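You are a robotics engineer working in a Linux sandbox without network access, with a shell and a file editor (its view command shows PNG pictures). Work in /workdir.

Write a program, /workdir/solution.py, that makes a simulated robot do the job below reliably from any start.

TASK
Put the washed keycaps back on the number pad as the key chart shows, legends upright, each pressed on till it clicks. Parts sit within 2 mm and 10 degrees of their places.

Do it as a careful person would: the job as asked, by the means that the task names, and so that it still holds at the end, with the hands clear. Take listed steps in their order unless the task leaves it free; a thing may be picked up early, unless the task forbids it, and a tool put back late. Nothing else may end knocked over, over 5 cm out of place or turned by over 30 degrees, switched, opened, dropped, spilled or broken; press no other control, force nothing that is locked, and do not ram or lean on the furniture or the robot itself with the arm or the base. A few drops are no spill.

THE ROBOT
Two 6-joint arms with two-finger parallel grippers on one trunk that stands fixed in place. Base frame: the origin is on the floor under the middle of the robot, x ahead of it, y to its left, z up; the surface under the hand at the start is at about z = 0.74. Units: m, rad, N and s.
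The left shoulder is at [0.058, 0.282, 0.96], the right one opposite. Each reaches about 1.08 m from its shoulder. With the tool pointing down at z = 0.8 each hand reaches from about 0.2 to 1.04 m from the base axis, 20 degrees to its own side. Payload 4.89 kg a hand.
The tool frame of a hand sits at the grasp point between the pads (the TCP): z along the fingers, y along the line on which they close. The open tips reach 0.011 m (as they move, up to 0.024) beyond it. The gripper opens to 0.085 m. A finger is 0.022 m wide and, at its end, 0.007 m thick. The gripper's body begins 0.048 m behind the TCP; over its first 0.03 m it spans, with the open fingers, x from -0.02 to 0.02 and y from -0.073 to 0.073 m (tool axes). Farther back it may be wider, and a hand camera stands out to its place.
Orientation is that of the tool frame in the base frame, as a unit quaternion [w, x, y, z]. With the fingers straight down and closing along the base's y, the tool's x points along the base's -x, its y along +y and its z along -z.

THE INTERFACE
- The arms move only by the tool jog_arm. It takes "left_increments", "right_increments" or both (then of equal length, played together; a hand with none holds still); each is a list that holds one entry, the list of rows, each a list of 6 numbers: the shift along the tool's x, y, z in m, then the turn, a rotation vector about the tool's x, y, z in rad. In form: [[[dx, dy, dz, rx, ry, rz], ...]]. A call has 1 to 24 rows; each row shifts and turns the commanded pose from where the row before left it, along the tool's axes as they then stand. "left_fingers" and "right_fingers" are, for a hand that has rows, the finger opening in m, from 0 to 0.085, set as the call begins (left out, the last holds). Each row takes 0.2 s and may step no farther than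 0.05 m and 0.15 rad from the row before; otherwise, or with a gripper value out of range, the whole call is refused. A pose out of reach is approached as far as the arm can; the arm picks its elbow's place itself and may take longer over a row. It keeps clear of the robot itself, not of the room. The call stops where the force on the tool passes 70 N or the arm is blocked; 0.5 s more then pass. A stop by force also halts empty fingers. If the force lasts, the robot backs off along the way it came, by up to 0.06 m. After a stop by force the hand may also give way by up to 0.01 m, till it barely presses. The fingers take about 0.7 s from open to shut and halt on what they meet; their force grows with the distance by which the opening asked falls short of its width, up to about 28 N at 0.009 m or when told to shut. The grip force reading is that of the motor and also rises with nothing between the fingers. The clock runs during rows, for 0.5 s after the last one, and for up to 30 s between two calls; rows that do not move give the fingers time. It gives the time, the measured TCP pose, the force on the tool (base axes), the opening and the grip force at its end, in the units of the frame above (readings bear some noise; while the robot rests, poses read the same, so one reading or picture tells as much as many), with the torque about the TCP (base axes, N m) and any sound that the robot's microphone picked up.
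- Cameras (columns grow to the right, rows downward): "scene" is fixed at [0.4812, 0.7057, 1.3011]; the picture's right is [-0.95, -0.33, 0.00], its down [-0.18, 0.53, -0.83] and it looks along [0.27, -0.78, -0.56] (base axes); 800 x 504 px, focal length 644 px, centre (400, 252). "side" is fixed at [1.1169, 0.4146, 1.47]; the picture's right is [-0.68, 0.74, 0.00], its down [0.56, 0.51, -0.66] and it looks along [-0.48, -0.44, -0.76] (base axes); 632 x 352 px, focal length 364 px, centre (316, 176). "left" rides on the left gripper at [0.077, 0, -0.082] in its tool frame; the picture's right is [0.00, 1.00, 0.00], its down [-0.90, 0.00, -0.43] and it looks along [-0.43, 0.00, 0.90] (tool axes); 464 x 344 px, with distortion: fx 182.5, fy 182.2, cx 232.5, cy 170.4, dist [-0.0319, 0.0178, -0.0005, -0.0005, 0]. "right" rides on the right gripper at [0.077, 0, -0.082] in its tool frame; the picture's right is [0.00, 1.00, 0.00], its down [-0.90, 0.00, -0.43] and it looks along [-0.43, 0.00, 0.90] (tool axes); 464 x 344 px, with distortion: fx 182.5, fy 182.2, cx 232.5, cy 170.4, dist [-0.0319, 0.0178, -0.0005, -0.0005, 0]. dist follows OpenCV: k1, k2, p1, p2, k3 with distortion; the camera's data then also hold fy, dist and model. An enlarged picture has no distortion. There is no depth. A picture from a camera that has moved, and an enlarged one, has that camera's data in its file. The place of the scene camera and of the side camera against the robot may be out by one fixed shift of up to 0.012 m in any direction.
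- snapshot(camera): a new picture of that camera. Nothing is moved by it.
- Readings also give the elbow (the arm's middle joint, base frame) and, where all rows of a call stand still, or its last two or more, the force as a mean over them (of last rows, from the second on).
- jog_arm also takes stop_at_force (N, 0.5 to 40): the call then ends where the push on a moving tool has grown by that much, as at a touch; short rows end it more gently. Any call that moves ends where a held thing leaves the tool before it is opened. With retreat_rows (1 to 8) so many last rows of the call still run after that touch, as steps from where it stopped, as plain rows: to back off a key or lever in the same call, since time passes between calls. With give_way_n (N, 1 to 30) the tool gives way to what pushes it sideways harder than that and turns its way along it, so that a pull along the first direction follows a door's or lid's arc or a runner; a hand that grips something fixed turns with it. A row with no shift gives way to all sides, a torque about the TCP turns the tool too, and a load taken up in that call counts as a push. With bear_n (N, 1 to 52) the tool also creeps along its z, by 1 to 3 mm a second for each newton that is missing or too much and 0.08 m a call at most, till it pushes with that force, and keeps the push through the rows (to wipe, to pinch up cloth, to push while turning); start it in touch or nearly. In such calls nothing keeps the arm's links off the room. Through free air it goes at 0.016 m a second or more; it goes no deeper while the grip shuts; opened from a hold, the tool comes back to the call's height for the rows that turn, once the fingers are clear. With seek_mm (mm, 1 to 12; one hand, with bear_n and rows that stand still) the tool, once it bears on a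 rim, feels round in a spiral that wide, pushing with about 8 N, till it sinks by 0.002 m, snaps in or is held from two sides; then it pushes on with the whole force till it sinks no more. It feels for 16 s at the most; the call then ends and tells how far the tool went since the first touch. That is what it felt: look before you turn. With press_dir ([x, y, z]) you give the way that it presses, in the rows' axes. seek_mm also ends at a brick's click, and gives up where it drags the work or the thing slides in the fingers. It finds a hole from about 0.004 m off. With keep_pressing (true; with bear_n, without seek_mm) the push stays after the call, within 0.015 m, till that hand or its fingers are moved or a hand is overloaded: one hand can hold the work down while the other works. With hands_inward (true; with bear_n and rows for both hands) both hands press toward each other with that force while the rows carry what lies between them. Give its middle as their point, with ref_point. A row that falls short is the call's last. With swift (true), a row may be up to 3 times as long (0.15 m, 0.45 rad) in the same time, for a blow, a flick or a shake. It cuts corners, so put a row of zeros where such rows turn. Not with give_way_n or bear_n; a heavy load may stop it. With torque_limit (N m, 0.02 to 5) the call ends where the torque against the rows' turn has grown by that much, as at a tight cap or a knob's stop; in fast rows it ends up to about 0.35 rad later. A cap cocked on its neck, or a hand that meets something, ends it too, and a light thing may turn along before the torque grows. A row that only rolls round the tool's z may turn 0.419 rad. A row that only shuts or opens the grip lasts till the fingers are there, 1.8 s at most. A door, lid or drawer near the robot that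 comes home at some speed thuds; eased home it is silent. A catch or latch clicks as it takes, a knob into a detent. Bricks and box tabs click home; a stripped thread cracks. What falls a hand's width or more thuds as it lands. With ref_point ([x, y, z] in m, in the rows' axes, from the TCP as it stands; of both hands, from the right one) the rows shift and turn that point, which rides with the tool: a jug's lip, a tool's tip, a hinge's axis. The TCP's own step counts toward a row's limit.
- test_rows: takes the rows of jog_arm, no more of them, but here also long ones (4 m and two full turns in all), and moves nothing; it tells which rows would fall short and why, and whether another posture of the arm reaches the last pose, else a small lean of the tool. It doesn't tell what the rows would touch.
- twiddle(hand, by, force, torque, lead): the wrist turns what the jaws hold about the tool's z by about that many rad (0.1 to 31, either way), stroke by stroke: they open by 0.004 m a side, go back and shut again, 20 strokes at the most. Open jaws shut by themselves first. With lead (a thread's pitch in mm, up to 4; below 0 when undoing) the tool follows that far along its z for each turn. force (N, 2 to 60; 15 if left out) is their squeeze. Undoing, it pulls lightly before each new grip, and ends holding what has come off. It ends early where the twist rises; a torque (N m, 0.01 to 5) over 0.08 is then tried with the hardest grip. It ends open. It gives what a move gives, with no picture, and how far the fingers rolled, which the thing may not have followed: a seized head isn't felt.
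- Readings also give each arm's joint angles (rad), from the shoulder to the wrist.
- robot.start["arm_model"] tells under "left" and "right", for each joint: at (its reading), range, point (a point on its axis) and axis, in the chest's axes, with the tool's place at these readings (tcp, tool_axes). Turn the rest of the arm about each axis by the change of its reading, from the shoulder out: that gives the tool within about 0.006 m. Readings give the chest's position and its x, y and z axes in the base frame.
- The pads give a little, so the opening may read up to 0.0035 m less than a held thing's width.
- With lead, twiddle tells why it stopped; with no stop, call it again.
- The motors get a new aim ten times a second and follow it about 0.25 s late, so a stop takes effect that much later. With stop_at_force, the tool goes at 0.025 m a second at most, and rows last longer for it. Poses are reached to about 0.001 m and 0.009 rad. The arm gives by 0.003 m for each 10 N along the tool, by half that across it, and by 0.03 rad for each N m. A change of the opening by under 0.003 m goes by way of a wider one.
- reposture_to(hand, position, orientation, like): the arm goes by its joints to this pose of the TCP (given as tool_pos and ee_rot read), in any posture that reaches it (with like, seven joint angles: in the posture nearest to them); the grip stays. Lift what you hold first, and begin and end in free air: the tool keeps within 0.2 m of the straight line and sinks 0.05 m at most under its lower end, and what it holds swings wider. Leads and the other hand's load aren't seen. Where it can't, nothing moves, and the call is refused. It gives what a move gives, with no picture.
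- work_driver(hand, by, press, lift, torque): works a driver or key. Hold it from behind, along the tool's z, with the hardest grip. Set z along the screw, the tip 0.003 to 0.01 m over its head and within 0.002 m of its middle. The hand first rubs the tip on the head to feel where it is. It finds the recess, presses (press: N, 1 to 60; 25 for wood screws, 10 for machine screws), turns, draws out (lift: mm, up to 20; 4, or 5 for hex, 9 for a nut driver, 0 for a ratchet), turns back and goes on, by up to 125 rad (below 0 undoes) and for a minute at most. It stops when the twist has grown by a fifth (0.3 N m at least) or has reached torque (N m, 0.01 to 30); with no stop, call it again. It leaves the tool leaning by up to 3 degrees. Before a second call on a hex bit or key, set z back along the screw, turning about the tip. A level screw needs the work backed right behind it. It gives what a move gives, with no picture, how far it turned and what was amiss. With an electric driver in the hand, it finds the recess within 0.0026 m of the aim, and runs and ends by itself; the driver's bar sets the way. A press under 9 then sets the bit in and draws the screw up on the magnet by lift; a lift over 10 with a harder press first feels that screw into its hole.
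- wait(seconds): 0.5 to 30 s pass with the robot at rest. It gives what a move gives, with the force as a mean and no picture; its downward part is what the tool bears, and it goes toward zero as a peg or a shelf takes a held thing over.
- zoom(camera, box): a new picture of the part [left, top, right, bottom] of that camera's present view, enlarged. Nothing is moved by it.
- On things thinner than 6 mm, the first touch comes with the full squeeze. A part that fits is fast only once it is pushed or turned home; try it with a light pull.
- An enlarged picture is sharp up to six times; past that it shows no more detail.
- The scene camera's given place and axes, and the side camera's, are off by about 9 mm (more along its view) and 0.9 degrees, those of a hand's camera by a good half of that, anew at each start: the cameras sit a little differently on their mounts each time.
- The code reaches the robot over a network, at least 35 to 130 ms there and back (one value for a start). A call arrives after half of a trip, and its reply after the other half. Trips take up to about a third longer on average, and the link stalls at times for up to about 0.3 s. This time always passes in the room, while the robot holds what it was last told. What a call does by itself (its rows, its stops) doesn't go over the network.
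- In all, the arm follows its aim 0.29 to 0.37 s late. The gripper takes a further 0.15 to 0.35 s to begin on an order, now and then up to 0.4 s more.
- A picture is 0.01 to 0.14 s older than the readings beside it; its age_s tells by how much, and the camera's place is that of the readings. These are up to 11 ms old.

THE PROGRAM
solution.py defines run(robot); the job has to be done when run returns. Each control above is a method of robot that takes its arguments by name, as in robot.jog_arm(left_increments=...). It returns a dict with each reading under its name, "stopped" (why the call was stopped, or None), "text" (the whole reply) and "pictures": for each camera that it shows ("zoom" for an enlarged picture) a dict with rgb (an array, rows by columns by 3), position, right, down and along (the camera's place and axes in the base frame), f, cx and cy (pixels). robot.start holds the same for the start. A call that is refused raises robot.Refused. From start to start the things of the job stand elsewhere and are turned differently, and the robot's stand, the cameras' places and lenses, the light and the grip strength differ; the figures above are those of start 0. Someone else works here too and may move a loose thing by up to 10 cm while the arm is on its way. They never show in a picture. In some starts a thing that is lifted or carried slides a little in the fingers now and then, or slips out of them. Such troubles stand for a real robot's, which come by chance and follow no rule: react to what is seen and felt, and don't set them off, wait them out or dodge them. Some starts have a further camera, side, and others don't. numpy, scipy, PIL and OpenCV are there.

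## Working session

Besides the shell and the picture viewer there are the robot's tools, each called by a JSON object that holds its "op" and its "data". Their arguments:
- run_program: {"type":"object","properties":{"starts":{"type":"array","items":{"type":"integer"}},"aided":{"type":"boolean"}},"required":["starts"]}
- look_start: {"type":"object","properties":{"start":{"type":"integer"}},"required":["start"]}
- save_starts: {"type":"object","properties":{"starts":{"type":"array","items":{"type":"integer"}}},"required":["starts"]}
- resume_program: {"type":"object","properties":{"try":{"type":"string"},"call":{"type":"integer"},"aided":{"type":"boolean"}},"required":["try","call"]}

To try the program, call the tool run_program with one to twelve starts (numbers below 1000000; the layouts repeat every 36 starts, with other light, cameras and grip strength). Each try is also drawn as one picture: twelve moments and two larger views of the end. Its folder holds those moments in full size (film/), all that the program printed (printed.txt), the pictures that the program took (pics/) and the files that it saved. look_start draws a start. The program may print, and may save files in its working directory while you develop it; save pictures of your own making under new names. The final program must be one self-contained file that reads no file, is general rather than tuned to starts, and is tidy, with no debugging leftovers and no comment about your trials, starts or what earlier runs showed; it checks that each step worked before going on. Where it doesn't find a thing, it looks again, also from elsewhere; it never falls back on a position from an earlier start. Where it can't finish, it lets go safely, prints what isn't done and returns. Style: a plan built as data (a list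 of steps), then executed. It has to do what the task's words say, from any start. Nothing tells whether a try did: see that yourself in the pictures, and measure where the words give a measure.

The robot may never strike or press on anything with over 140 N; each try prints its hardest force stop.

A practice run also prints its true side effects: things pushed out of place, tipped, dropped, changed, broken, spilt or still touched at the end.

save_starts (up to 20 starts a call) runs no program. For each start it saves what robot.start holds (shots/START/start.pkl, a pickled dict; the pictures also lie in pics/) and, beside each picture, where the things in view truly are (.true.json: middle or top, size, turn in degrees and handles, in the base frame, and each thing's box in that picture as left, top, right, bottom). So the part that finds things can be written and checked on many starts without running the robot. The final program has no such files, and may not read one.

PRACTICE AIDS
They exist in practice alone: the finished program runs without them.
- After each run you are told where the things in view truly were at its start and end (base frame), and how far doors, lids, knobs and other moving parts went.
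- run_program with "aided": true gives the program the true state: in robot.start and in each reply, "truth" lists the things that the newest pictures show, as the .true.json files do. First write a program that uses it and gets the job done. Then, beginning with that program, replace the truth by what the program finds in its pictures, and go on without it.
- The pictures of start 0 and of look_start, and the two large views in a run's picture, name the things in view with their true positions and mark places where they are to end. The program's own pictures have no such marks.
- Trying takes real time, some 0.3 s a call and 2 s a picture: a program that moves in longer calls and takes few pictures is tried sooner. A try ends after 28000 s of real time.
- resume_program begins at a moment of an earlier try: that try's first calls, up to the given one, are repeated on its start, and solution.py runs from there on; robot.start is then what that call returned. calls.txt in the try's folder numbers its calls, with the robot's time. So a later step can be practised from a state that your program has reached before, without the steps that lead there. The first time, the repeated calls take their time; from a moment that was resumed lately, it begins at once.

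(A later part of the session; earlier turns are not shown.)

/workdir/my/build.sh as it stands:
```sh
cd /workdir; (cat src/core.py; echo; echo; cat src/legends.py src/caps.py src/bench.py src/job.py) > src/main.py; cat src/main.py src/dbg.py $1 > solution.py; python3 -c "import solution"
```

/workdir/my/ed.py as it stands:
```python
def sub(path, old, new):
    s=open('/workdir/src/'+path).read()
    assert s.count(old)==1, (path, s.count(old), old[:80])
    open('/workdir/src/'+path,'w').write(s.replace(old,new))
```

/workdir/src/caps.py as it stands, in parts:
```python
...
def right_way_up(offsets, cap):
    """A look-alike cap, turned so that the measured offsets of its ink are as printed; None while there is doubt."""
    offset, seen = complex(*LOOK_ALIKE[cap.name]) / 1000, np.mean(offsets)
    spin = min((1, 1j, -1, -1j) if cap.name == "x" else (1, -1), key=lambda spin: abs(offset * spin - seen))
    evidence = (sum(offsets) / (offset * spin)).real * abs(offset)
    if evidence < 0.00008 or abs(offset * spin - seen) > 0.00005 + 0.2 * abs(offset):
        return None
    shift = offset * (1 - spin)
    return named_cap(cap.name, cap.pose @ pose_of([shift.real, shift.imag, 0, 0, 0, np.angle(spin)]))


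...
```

{"op": "run_program", "data": {"starts": [367493,46,59,70,48,43,63,44], "aided": true}}

```text
start 367493: the program ran to its end; ended at 157 s after 99 calls; force stops 0; side effects: none; picture: runs/039_start367493/film.png
truly, at the start (base frame, m): num lock keycap middle [0.857, -0.25, 0.746], turned 76.0 degrees; divide keycap middle [0.923, 0.099, 0.746], turned -69.0 degrees; times keycap middle [0.819, 0.152, 0.746], turned 117.0 degrees; minus keycap middle [0.69, 0.001, 0.746], turned -86.0 degrees; one keycap middle [0.872, -0.053, 0.746], turned 47.0 degrees; two keycap middle [0.79, -0.126, 0.746], turned -102.0 degrees; three keycap middle [0.633, 0.204, 0.746], turned -25.0 degrees; four keycap middle [0.969, 0.19, 0.746], turned -30.0 degrees; five keycap middle [0.911, -0.234, 0.746], turned -35.0 degrees; six keycap middle [0.682, 0.199, 0.746], turned 5.0 degrees; seven keycap middle [0.871, 0.148, 0.746], turned 150.0 degrees; eight keycap middle [0.794, -0.041, 0.746], turned 105.0 degrees; nine keycap middle [0.667, -0.09, 0.746], turned 41.0 degrees; plus keycap middle [0.745, -0.052, 0.746], turned 52.0 degrees; enter keycap middle [0.837, 0.244, 0.746], turned -49.0 degrees; zero keycap middle [0.651, 0.047, 0.746], turned -171.0 degrees
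truly, at the end (base frame, m): num lock keycap middle [0.857, -0.25, 0.746], turned 76.0 degrees; divide keycap middle [0.923, 0.099, 0.746], turned -69.0 degrees; times keycap middle [0.819, 0.152, 0.746], turned 117.0 degrees; minus keycap middle [0.69, 0.001, 0.746], turned -86.0 degrees; one keycap middle [0.872, -0.053, 0.746], turned 47.0 degrees; two keycap middle [0.79, -0.126, 0.746], turned -102.0 degrees; three keycap middle [0.633, 0.204, 0.746], turned -25.0 degrees; four keycap middle [0.969, 0.19, 0.746], turned -30.0 degrees; five keycap middle [0.911, -0.234, 0.746], turned -35.0 degrees; six keycap middle [0.682, 0.199, 0.746], turned 5.0 degrees; seven keycap middle [0.871, 0.148, 0.746], turned 150.0 degrees; eight keycap middle [0.794, -0.041, 0.746], turned 105.0 degrees; nine keycap middle [0.667, -0.09, 0.746], turned 41.0 degrees; plus keycap middle [0.745, -0.052, 0.746], turned 52.0 degrees; enter keycap middle [0.837, 0.244, 0.746], turned -49.0 degrees; zero keycap middle [0.651, 0.047, 0.746], turned -171.0 degrees
Not done, these caps are not clicked on: Num, /, x, -, 7, 8, 9, +, 4, 5, 6, 1, 2, 3, Enter, 0, Del

start 46: the program ran to its end; ended at 159 s after 100 calls; force stops 0; side effects: none; picture: runs/039_start46/film.png
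truly, at the start (base frame, m): num lock keycap middle [0.722, 0.07, 0.746], turned -145.0 degrees; divide keycap middle [0.854, 0.336, 0.746], turned 174.0 degrees; times keycap middle [0.751, -0.058, 0.746], turned 49.0 degrees; minus keycap middle [0.76, 0.039, 0.746], turned -3.0 degrees; one keycap middle [0.845, 0.293, 0.746], turned 139.0 degrees; two keycap middle [0.923, -0.06, 0.746], turned 22.0 degrees; three keycap middle [0.801, 0.031, 0.746], turned 108.0 degrees; four keycap middle [0.774, 0.343, 0.746], turned -139.0 degrees; five keycap middle [0.696, 0.344, 0.746], turned -102.0 degrees; six keycap middle [0.765, 0.26, 0.746], turned 178.0 degrees; seven keycap middle [0.886, 0.287, 0.746], turned 144.0 degrees; eight keycap middle [0.808, -0.144, 0.746], turned -131.0 degrees; nine keycap middle [0.852, -0.106, 0.746], turned -140.0 degrees; plus keycap middle [0.868, -0.051, 0.746], turned 27.0 degrees; enter keycap middle [0.663, 0.262, 0.746], turned 53.0 degrees; zero keycap middle [0.666, 0.201, 0.746], turned 132.0 degrees
truly, at the end (base frame, m): num lock keycap middle [0.722, 0.07, 0.746], turned -145.0 degrees; divide keycap middle [0.854, 0.336, 0.746], turned 174.0 degrees; times keycap middle [0.751, -0.058, 0.746], turned 49.0 degrees; minus keycap middle [0.76, 0.039, 0.746], turned -3.0 degrees; one keycap middle [0.845, 0.293, 0.746], turned 139.0 degrees; two keycap middle [0.923, -0.06, 0.746], turned 22.0 degrees; three keycap middle [0.801, 0.031, 0.746], turned 108.0 degrees; four keycap middle [0.774, 0.343, 0.746], turned -139.0 degrees; five keycap middle [0.696, 0.344, 0.746], turned -102.0 degrees; six keycap middle [0.765, 0.26, 0.746], turned 178.0 degrees; seven keycap middle [0.886, 0.287, 0.746], turned 144.0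 degrees; eight keycap middle [0.808, -0.144, 0.746], turned -131.0 degrees; nine keycap middle [0.852, -0.106, 0.746], turned -140.0 degrees; plus keycap middle [0.868, -0.051, 0.746], turned 27.0 degrees; enter keycap middle [0.663, 0.262, 0.746], turned 53.0 degrees; zero keycap middle [0.666, 0.201, 0.746], turned 132.0 degrees
Not done, these caps are not clicked on: Num, /, x, -, 7, 8, 9, +, 4, 5, 6, 1, 2, 3, Enter, 0, Del

start 59: the program ran to its end; ended at 164 s after 101 calls; force stops 0; side effects: none; picture: runs/039_start59/film.png
truly, at the start (base frame, m): num lock keycap middle [0.911, -0.076, 0.746], turned 121.0 degrees; divide keycap middle [0.674, -0.042, 0.746], turned -78.0 degrees; times keycap middle [0.949, 0.097, 0.746], turned -19.0 degrees; minus keycap middle [0.671, 0.284, 0.746], turned 164.0 degrees; one keycap middle [0.749, 0.202, 0.746], turned -52.0 degrees; two keycap middle [0.723, -0.14, 0.746], turned 142.0 degrees; three keycap middle [0.824, 0.228, 0.746], turned 58.0 degrees; four keycap middle [0.894, -0.036, 0.746], turned 74.0 degrees; five keycap middle [0.642, 0.13, 0.746], turned 139.0 degrees; six keycap middle [0.807, 0.153, 0.746], turned -139.0 degrees; seven keycap middle [0.765, 0.148, 0.746], turned -81.0 degrees; eight keycap middle [0.794, -0.048, 0.746], turned -88.0 degrees; nine keycap middle [0.709, 0.059, 0.746], turned -106.0 degrees; plus keycap middle [0.672, 0.007, 0.746], turned -145.0 degrees; enter keycap middle [0.734, -0.055, 0.746], turned -34.0 degrees; zero keycap middle [0.655, 0.07, 0.746], turned -146.0 degrees
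truly, at the end (base frame, m): num lock keycap middle [0.911, -0.076, 0.746], turned 121.0 degrees; divide keycap middle [0.674, -0.042, 0.746], turned -78.0 degrees; times keycap middle [0.949, 0.097, 0.746], turned -19.0 degrees; minus keycap middle [0.671, 0.284, 0.746], turned 164.0 degrees; one keycap middle [0.749, 0.202, 0.746], turned -52.0 degrees; two keycap middle [0.723, -0.14, 0.746], turned 142.0 degrees; three keycap middle [0.824, 0.228, 0.746], turned 58.0 degrees; four keycap middle [0.894, -0.036, 0.746], turned 74.0 degrees; five keycap middle [0.642, 0.13, 0.746], turned 139.0 degrees; six keycap middle [0.807, 0.153, 0.746], turned -139.0 degrees; seven keycap middle [0.765, 0.148, 0.746], turned -81.0 degrees; eight keycap middle [0.794, -0.048, 0.746], turned -88.0 degrees; nine keycap middle [0.709, 0.059, 0.746], turned -106.0 degrees; plus keycap middle [0.672, 0.007, 0.746], turned -145.0 degrees; enter keycap middle [0.734, -0.055, 0.746], turned -34.0 degrees; zero keycap middle [0.655, 0.07, 0.746], turned -146.0 degrees
Not done, these caps are not clicked on: Num, /, x, -, 7, 8, 9, +, 4, 5, 6, 1, 2, 3, Enter, 0, Del

start 70: the program ran to its end; ended at 158 s after 99 calls; force stops 0; side effects: none; picture: runs/039_start70/film.png
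truly, at the start (base frame, m): num lock keycap middle [0.786, -0.121, 0.746], turned 81.0 degrees; divide keycap middle [0.625, 0.239, 0.746], turned 127.0 degrees; times keycap middle [0.85, -0.24, 0.746], turned -61.0 degrees; minus keycap middle [0.797, 0.247, 0.746], turned 38.0 degrees; one keycap middle [0.875, 0.13, 0.746], turned 163.0 degrees; two keycap middle [0.786, -0.082, 0.746], turned 21.0 degrees; three keycap middle [0.697, 0.002, 0.746], turned 49.0 degrees; four keycap middle [0.937, -0.018, 0.746], turned 41.0 degrees; five keycap middle [0.628, -0.171, 0.746], turned 93.0 degrees; six keycap middle [0.937, 0.177, 0.746], turned -8.0 degrees; seven keycap middle [0.872, 0.176, 0.746], turned 133.0 degrees; eight keycap middle [0.722, 0.258, 0.746], turned -97.0 degrees; nine keycap middle [0.908, -0.25, 0.746], turned -22.0 degrees; plus keycap middle [0.703, -0.147, 0.746], turned 155.0 degrees; enter keycap middle [0.65, 0.048, 0.746], turned -29.0 degrees; zero keycap middle [0.718, 0.153, 0.746], turned -106.0 degrees
truly, at the end (base frame, m): num lock keycap middle [0.786, -0.121, 0.746], turned 81.0 degrees; divide keycap middle [0.625, 0.239, 0.746], turned 127.0 degrees; times keycap middle [0.85, -0.24, 0.746], turned -61.0 degrees; minus keycap middle [0.797, 0.247, 0.746], turned 38.0 degrees; one keycap middle [0.875, 0.13, 0.746], turned 163.0 degrees; two keycap middle [0.786, -0.082, 0.746], turned 21.0 degrees; three keycap middle [0.697, 0.002, 0.746], turned 49.0 degrees; four keycap middle [0.937, -0.018, 0.746], turned 41.0 degrees; five keycap middle [0.628, -0.171, 0.746], turned 93.0 degrees; six keycap middle [0.937, 0.177, 0.746], turned -8.0 degrees; seven keycap middle [0.872, 0.176, 0.746], turned 133.0 degrees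; eight keycap middle [0.722, 0.258, 0.746], turned -97.0 degrees; nine keycap middle [0.908, -0.25, 0.746], turned -22.0 degrees; plus keycap middle [0.703, -0.147, 0.746], turned 155.0 degrees; enter keycap middle [0.65, 0.048, 0.746], turned -29.0 degrees; zero keycap middle [0.718, 0.153, 0.746], turned -106.0 degrees
Not done, these caps are not clicked on: Num, /, x, -, 7, 8, 9, +, 4, 5, 6, 1, 2, 3, Enter, 0, Del

start 48: the program ran to its end; ended at 164 s after 103 calls; force stops 0; side effects: none; picture: runs/039_start48/film.png
truly, at the start (base frame, m): num lock keycap middle [0.91, -0.157, 0.746], turned 26.0 degrees; divide keycap middle [0.795, 0.229, 0.746], turned 96.0 degrees; times keycap middle [0.736, 0.011, 0.746], turned -11.0 degrees; minus keycap middle [0.814, 0.175, 0.746], turned 81.0 degrees; one keycap middle [0.935, 0.134, 0.746], turned 151.0 degrees; two keycap middle [0.783, -0.14, 0.746], turned 127.0 degrees; three keycap middle [0.625, -0.004, 0.746], turned -154.0 degrees; four keycap middle [0.876, 0.123, 0.746], turned 87.0 degrees; five keycap middle [0.699, -0.015, 0.746], turned -172.0 degrees; six keycap middle [0.93, 0.072, 0.746], turned -85.0 degrees; seven keycap middle [0.817, -0.075, 0.746], turned 147.0 degrees; eight keycap middle [0.775, -0.031, 0.746], turned -82.0 degrees; nine keycap middle [0.875, -0.233, 0.746], turned -44.0 degrees; plus keycap middle [0.669, 0.245, 0.746], turned -145.0 degrees; enter keycap middle [0.871, -0.068, 0.746], turned 63.0 degrees; zero keycap middle [0.719, -0.166, 0.746], turned -5.0 degrees
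truly, at the end (base frame, m): num lock keycap middle [0.91, -0.157, 0.746], turned 26.0 degrees; divide keycap middle [0.795, 0.229, 0.746], turned 96.0 degrees; times keycap middle [0.736, 0.011, 0.746], turned -11.0 degrees; minus keycap middle [0.814, 0.175, 0.746], turned 81.0 degrees; one keycap middle [0.935, 0.134, 0.746], turned 151.0 degrees; two keycap middle [0.783, -0.14, 0.746], turned 127.0 degrees; three keycap middle [0.625, -0.004, 0.746], turned -154.0 degrees; four keycap middle [0.876, 0.123, 0.746], turned 87.0 degrees; five keycap middle [0.699, -0.015, 0.746], turned -172.0 degrees; six keycap middle [0.93, 0.072, 0.746], turned -85.0 degrees; seven keycap middle [0.817, -0.075, 0.746], turned 147.0 degrees; eight keycap middle [0.775, -0.031, 0.746], turned -82.0 degrees; nine keycap middle [0.875, -0.233, 0.746], turned -44.0 degrees; plus keycap middle [0.669, 0.245, 0.746], turned -145.0 degrees; enter keycap middle [0.871, -0.068, 0.746], turned 63.0 degrees; zero keycap middle [0.719, -0.166, 0.746], turned -5.0 degrees
Not done, these caps are not clicked on: Num, /, x, -, 7, 8, 9, +, 4, 5, 6, 1, 2, 3, Enter, 0, Del

start 43: the program ran to its end; ended at 189 s after 113 calls; force stops 0; side effects: none; picture: runs/039_start43/film.png
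truly, at the start (base frame, m): num lock keycap middle [0.805, -0.199, 0.746], turned 61.0 degrees; divide keycap middle [0.989, 0.081, 0.746], turned 12.0 degrees; times keycap middle [0.936, -0.178, 0.746], turned -131.0 degrees; minus keycap middle [0.728, 0.022, 0.746], turned -98.0 degrees; one keycap middle [0.75, 0.071, 0.746], turned 173.0 degrees; two keycap middle [0.783, -0.067, 0.746], turned 109.0 degrees; three keycap middle [0.779, 0.232, 0.746], turned 128.0 degrees; four keycap middle [0.978, -0.018, 0.746], turned -43.0 degrees; five keycap middle [0.801, -0.109, 0.746], turned -169.0 degrees; six keycap middle [0.788, 0.081, 0.746], turned 119.0 degrees; seven keycap middle [0.89, 0.117, 0.746], turned -14.0 degrees; eight keycap middle [0.681, -0.057, 0.746], turned -3.0 degrees; nine keycap middle [0.814, 0.17, 0.746], turned -70.0 degrees; plus keycap middle [0.844, 0.245, 0.746], turned -155.0 degrees; enter keycap middle [0.917, 0.201, 0.746], turned -177.0 degrees; zero keycap middle [0.873, -0.122, 0.746], turned -148.0 degrees
truly, at the end (base frame, m): num lock keycap middle [0.805, -0.199, 0.746], turned 61.0 degrees; divide keycap middle [0.77, 0.14, 0.746], turned 1.0 degrees; times keycap middle [0.936, -0.178, 0.746], turned -131.0 degrees; minus keycap middle [0.728, 0.022, 0.746], turned -98.0 degrees; one keycap middle [0.75, 0.071, 0.746], turned 173.0 degrees; two keycap middle [0.783, -0.067, 0.746], turned 109.0 degrees; three keycap middle [0.779, 0.232, 0.746], turned 128.0 degrees; four keycap middle [0.978, -0.018, 0.746], turned -43.0 degrees; five keycap middle [0.801, -0.109, 0.746], turned -169.0 degrees; six keycap middle [0.788, 0.081, 0.746], turned 119.0 degrees; seven keycap middle [0.89, 0.117, 0.746], turned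 -14.0 degrees; eight keycap middle [0.681, -0.057, 0.746], turned -3.0 degrees; nine keycap middle [0.814, 0.17, 0.746], turned -70.0 degrees; plus keycap middle [0.844, 0.245, 0.746], turned -155.0 degrees; enter keycap middle [0.917, 0.201, 0.746], turned -177.0 degrees; zero keycap middle [0.873, -0.122, 0.746], turned -148.0 degrees
Not done, these caps are not clicked on: Num, /, x, -, 7, 8, 9, +, 4, 5, 6, 1, 2, 3, Enter, 0, Del

start 63: the program ran to its end; ended at 164 s after 101 calls; force stops 0; side effects: none; picture: runs/039_start63/film.png
truly, at the start (base frame, m): num lock keycap middle [0.746, -0.107, 0.746], turned 68.0 degrees; divide keycap middle [0.96, 0.245, 0.746], turned -2.0 degrees; times keycap middle [0.669, 0.018, 0.746], turned -129.0 degrees; minus keycap middle [0.661, 0.189, 0.746], turned 103.0 degrees; one keycap middle [0.732, 0.239, 0.746], turned 45.0 degrees; two keycap middle [0.871, -0.078, 0.746], turned -173.0 degrees; three keycap middle [0.695, 0.073, 0.746], turned 25.0 degrees; four keycap middle [0.958, -0.035, 0.746], turned 3.0 degrees; five keycap middle [0.856, 0.247, 0.746], turned -73.0 degrees; six keycap middle [0.845, 0.115, 0.746], turned 43.0 degrees; seven keycap middle [0.692, -0.139, 0.746], turned 84.0 degrees; eight keycap middle [0.647, 0.116, 0.746], turned 36.0 degrees; nine keycap middle [0.844, -0.229, 0.746], turned -77.0 degrees; plus keycap middle [0.652, 0.24, 0.746], turned -25.0 degrees; enter keycap middle [0.748, 0.176, 0.746], turned 160.0 degrees; zero keycap middle [0.812, -0.124, 0.746], turned -57.0 degrees
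truly, at the end (base frame, m): num lock keycap middle [0.746, -0.107, 0.746], turned 68.0 degrees; divide keycap middle [0.96, 0.245, 0.746], turned -2.0 degrees; times keycap middle [0.669, 0.018, 0.746], turned -129.0 degrees; minus keycap middle [0.661, 0.189, 0.746], turned 103.0 degrees; one keycap middle [0.732, 0.239, 0.746], turned 45.0 degrees; two keycap middle [0.871, -0.078, 0.746], turned -173.0 degrees; three keycap middle [0.695, 0.073, 0.746], turned 25.0 degrees; four keycap middle [0.958, -0.035, 0.746], turned 3.0 degrees; five keycap middle [0.856, 0.247, 0.746], turned -73.0 degrees; six keycap middle [0.845, 0.115, 0.746], turned 43.0 degrees; seven keycap middle [0.692, -0.139, 0.746], turned 84.0 degrees; eight keycap middle [0.647, 0.116, 0.746], turned 36.0 degrees; nine keycap middle [0.844, -0.229, 0.746], turned -77.0 degrees; plus keycap middle [0.652, 0.24, 0.746], turned -25.0 degrees; enter keycap middle [0.748, 0.176, 0.746], turned 160.0 degrees; zero keycap middle [0.812, -0.124, 0.746], turned -57.0 degrees
Not done, these caps are not clicked on: Num, /, x, -, 7, 8, 9, +, 4, 5, 6, 1, 2, 3, Enter, 0, Del

start 44: the program ran to its end; ended at 157 s after 99 calls; force stops 0; side effects: none; picture: runs/039_start44/film.png
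truly, at the start (base frame, m): num lock keycap middle [0.713, 0.041, 0.746], turned 153.0 degrees; divide keycap middle [0.674, 0.076, 0.746], turned -108.0 degrees; times keycap middle [0.967, -0.133, 0.746], turned 143.0 degrees; minus keycap middle [0.755, 0.218, 0.746], turned 42.0 degrees; one keycap middle [0.681, 0.266, 0.746], turned -5.0 degrees; two keycap middle [0.853, -0.006, 0.746], turned 159.0 degrees; three keycap middle [0.922, 0.34, 0.746], turned 60.0 degrees; four keycap middle [0.647, 0.138, 0.746], turned -68.0 degrees; five keycap middle [0.748, 0.173, 0.746], turned 62.0 degrees; six keycap middle [0.821, 0.212, 0.746], turned 84.0 degrees; seven keycap middle [0.829, -0.122, 0.746], turned 46.0 degrees; eight keycap middle [0.881, -0.127, 0.746], turned 153.0 degrees; nine keycap middle [0.633, -0.056, 0.746], turned 16.0 degrees; plus keycap middle [0.757, -0.009, 0.746], turned -26.0 degrees; enter keycap middle [0.699, 0.158, 0.746], turned 83.0 degrees; zero keycap middle [0.641, -0.104, 0.746], turned 157.0 degrees
truly, at the end (base frame, m): num lock keycap middle [0.713, 0.041, 0.746], turned 153.0 degrees; divide keycap middle [0.674, 0.076, 0.746], turned -108.0 degrees; times keycap middle [0.967, -0.133, 0.746], turned 143.0 degrees; minus keycap middle [0.755, 0.218, 0.746], turned 42.0 degrees; one keycap middle [0.681, 0.266, 0.746], turned -5.0 degrees; two keycap middle [0.853, -0.006, 0.746], turned 159.0 degrees; three keycap middle [0.922, 0.34, 0.746], turned 60.0 degrees; four keycap middle [0.647, 0.138, 0.746], turned -68.0 degrees; five keycap middle [0.748, 0.173, 0.746], turned 62.0 degrees; six keycap middle [0.821, 0.212, 0.746], turned 84.0 degrees; seven keycap middle [0.829, -0.122, 0.746], turned 46.0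 degrees; eight keycap middle [0.881, -0.127, 0.746], turned 153.0 degrees; nine keycap middle [0.633, -0.056, 0.746], turned 16.0 degrees; plus keycap middle [0.757, -0.009, 0.746], turned -26.0 degrees; enter keycap middle [0.699, 0.158, 0.746], turned 83.0 degrees; zero keycap middle [0.641, -0.104, 0.746], turned 157.0 degrees
Not done, these caps are not clicked on: Num, /, x, -, 7, 8, 9, +, 4, 5, 6, 1, 2, 3, Enter, 0, Del
```

```bash
cd /workdir; for d in runs/039_*; do echo $d $(grep -h right_way_up $d/debug.txt | sed 's/.*turned//; s/seen//' | tr '\n' ';'); done
```

```text
runs/039_start367493 None (-0-0.021j); None (0.007-0.032j); None (0.002-0.021j); -180 (-0.011-0.022j); -180 (-0.009-0.02j);
runs/039_start43 None (-0.017+0.017j); None (-0.01+0.019j); None (-0.014+0.019j); 0 (-0.014+0.015j); 0 (-0.018+0.024j);
runs/039_start44 None (0.016-0.02j); None (0.006-0.027j); None (0.016-0.016j); 180 (0.01-0.025j); 180 (0.02-0.027j);
runs/039_start46 None (-0.026+0.028j); None (-0.014+0.033j); 0 (-0.022+0.031j); 0 (-0.023+0.037j); 0 (-0.019+0.034j);
runs/039_start48 None (0.024-0.024j); None (0.021-0.027j); 180 (0.031-0.028j); 180 (0.022-0.02j); 180 (0.041-0.024j);
runs/039_start59 None (0.015-0.021j); None (0.005-0.031j); None (0.019-0.016j); 180 (0.004-0.029j); 180 (-0.001-0.013j);
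runs/039_start63 None (-0.021+0.012j); None (-0.014+0.016j); None (-0.019+0.018j); 0 (-0.013+0.014j); 0 (-0.023+0.009j);
runs/039_start70 None (-0.043+0.03j); None (-0.034+0.022j); 0 (-0.018+0.006j); 0 (-0.025+0.002j); 0 (-0.033+0.025j);
```

```bash
cd /workdir/my; python3 - <<'EOF'
from ed import sub
sub('caps.py','evidence < 0.00008','evidence < 0.00006')
EOF
cd ..; sh my/build.sh; cp src/main.py solution.py; cp src/main.py old/main_h.py; md5sum solution.py; awk 'length>120' solution.py | wc -l; grep -n -i -E "open\(|pickle|debug|truth|start [0-9]|trial|imwrite" solution.py
```

```text
c05762a787de4c823e30e44b3ba066d5  solution.py
0
```

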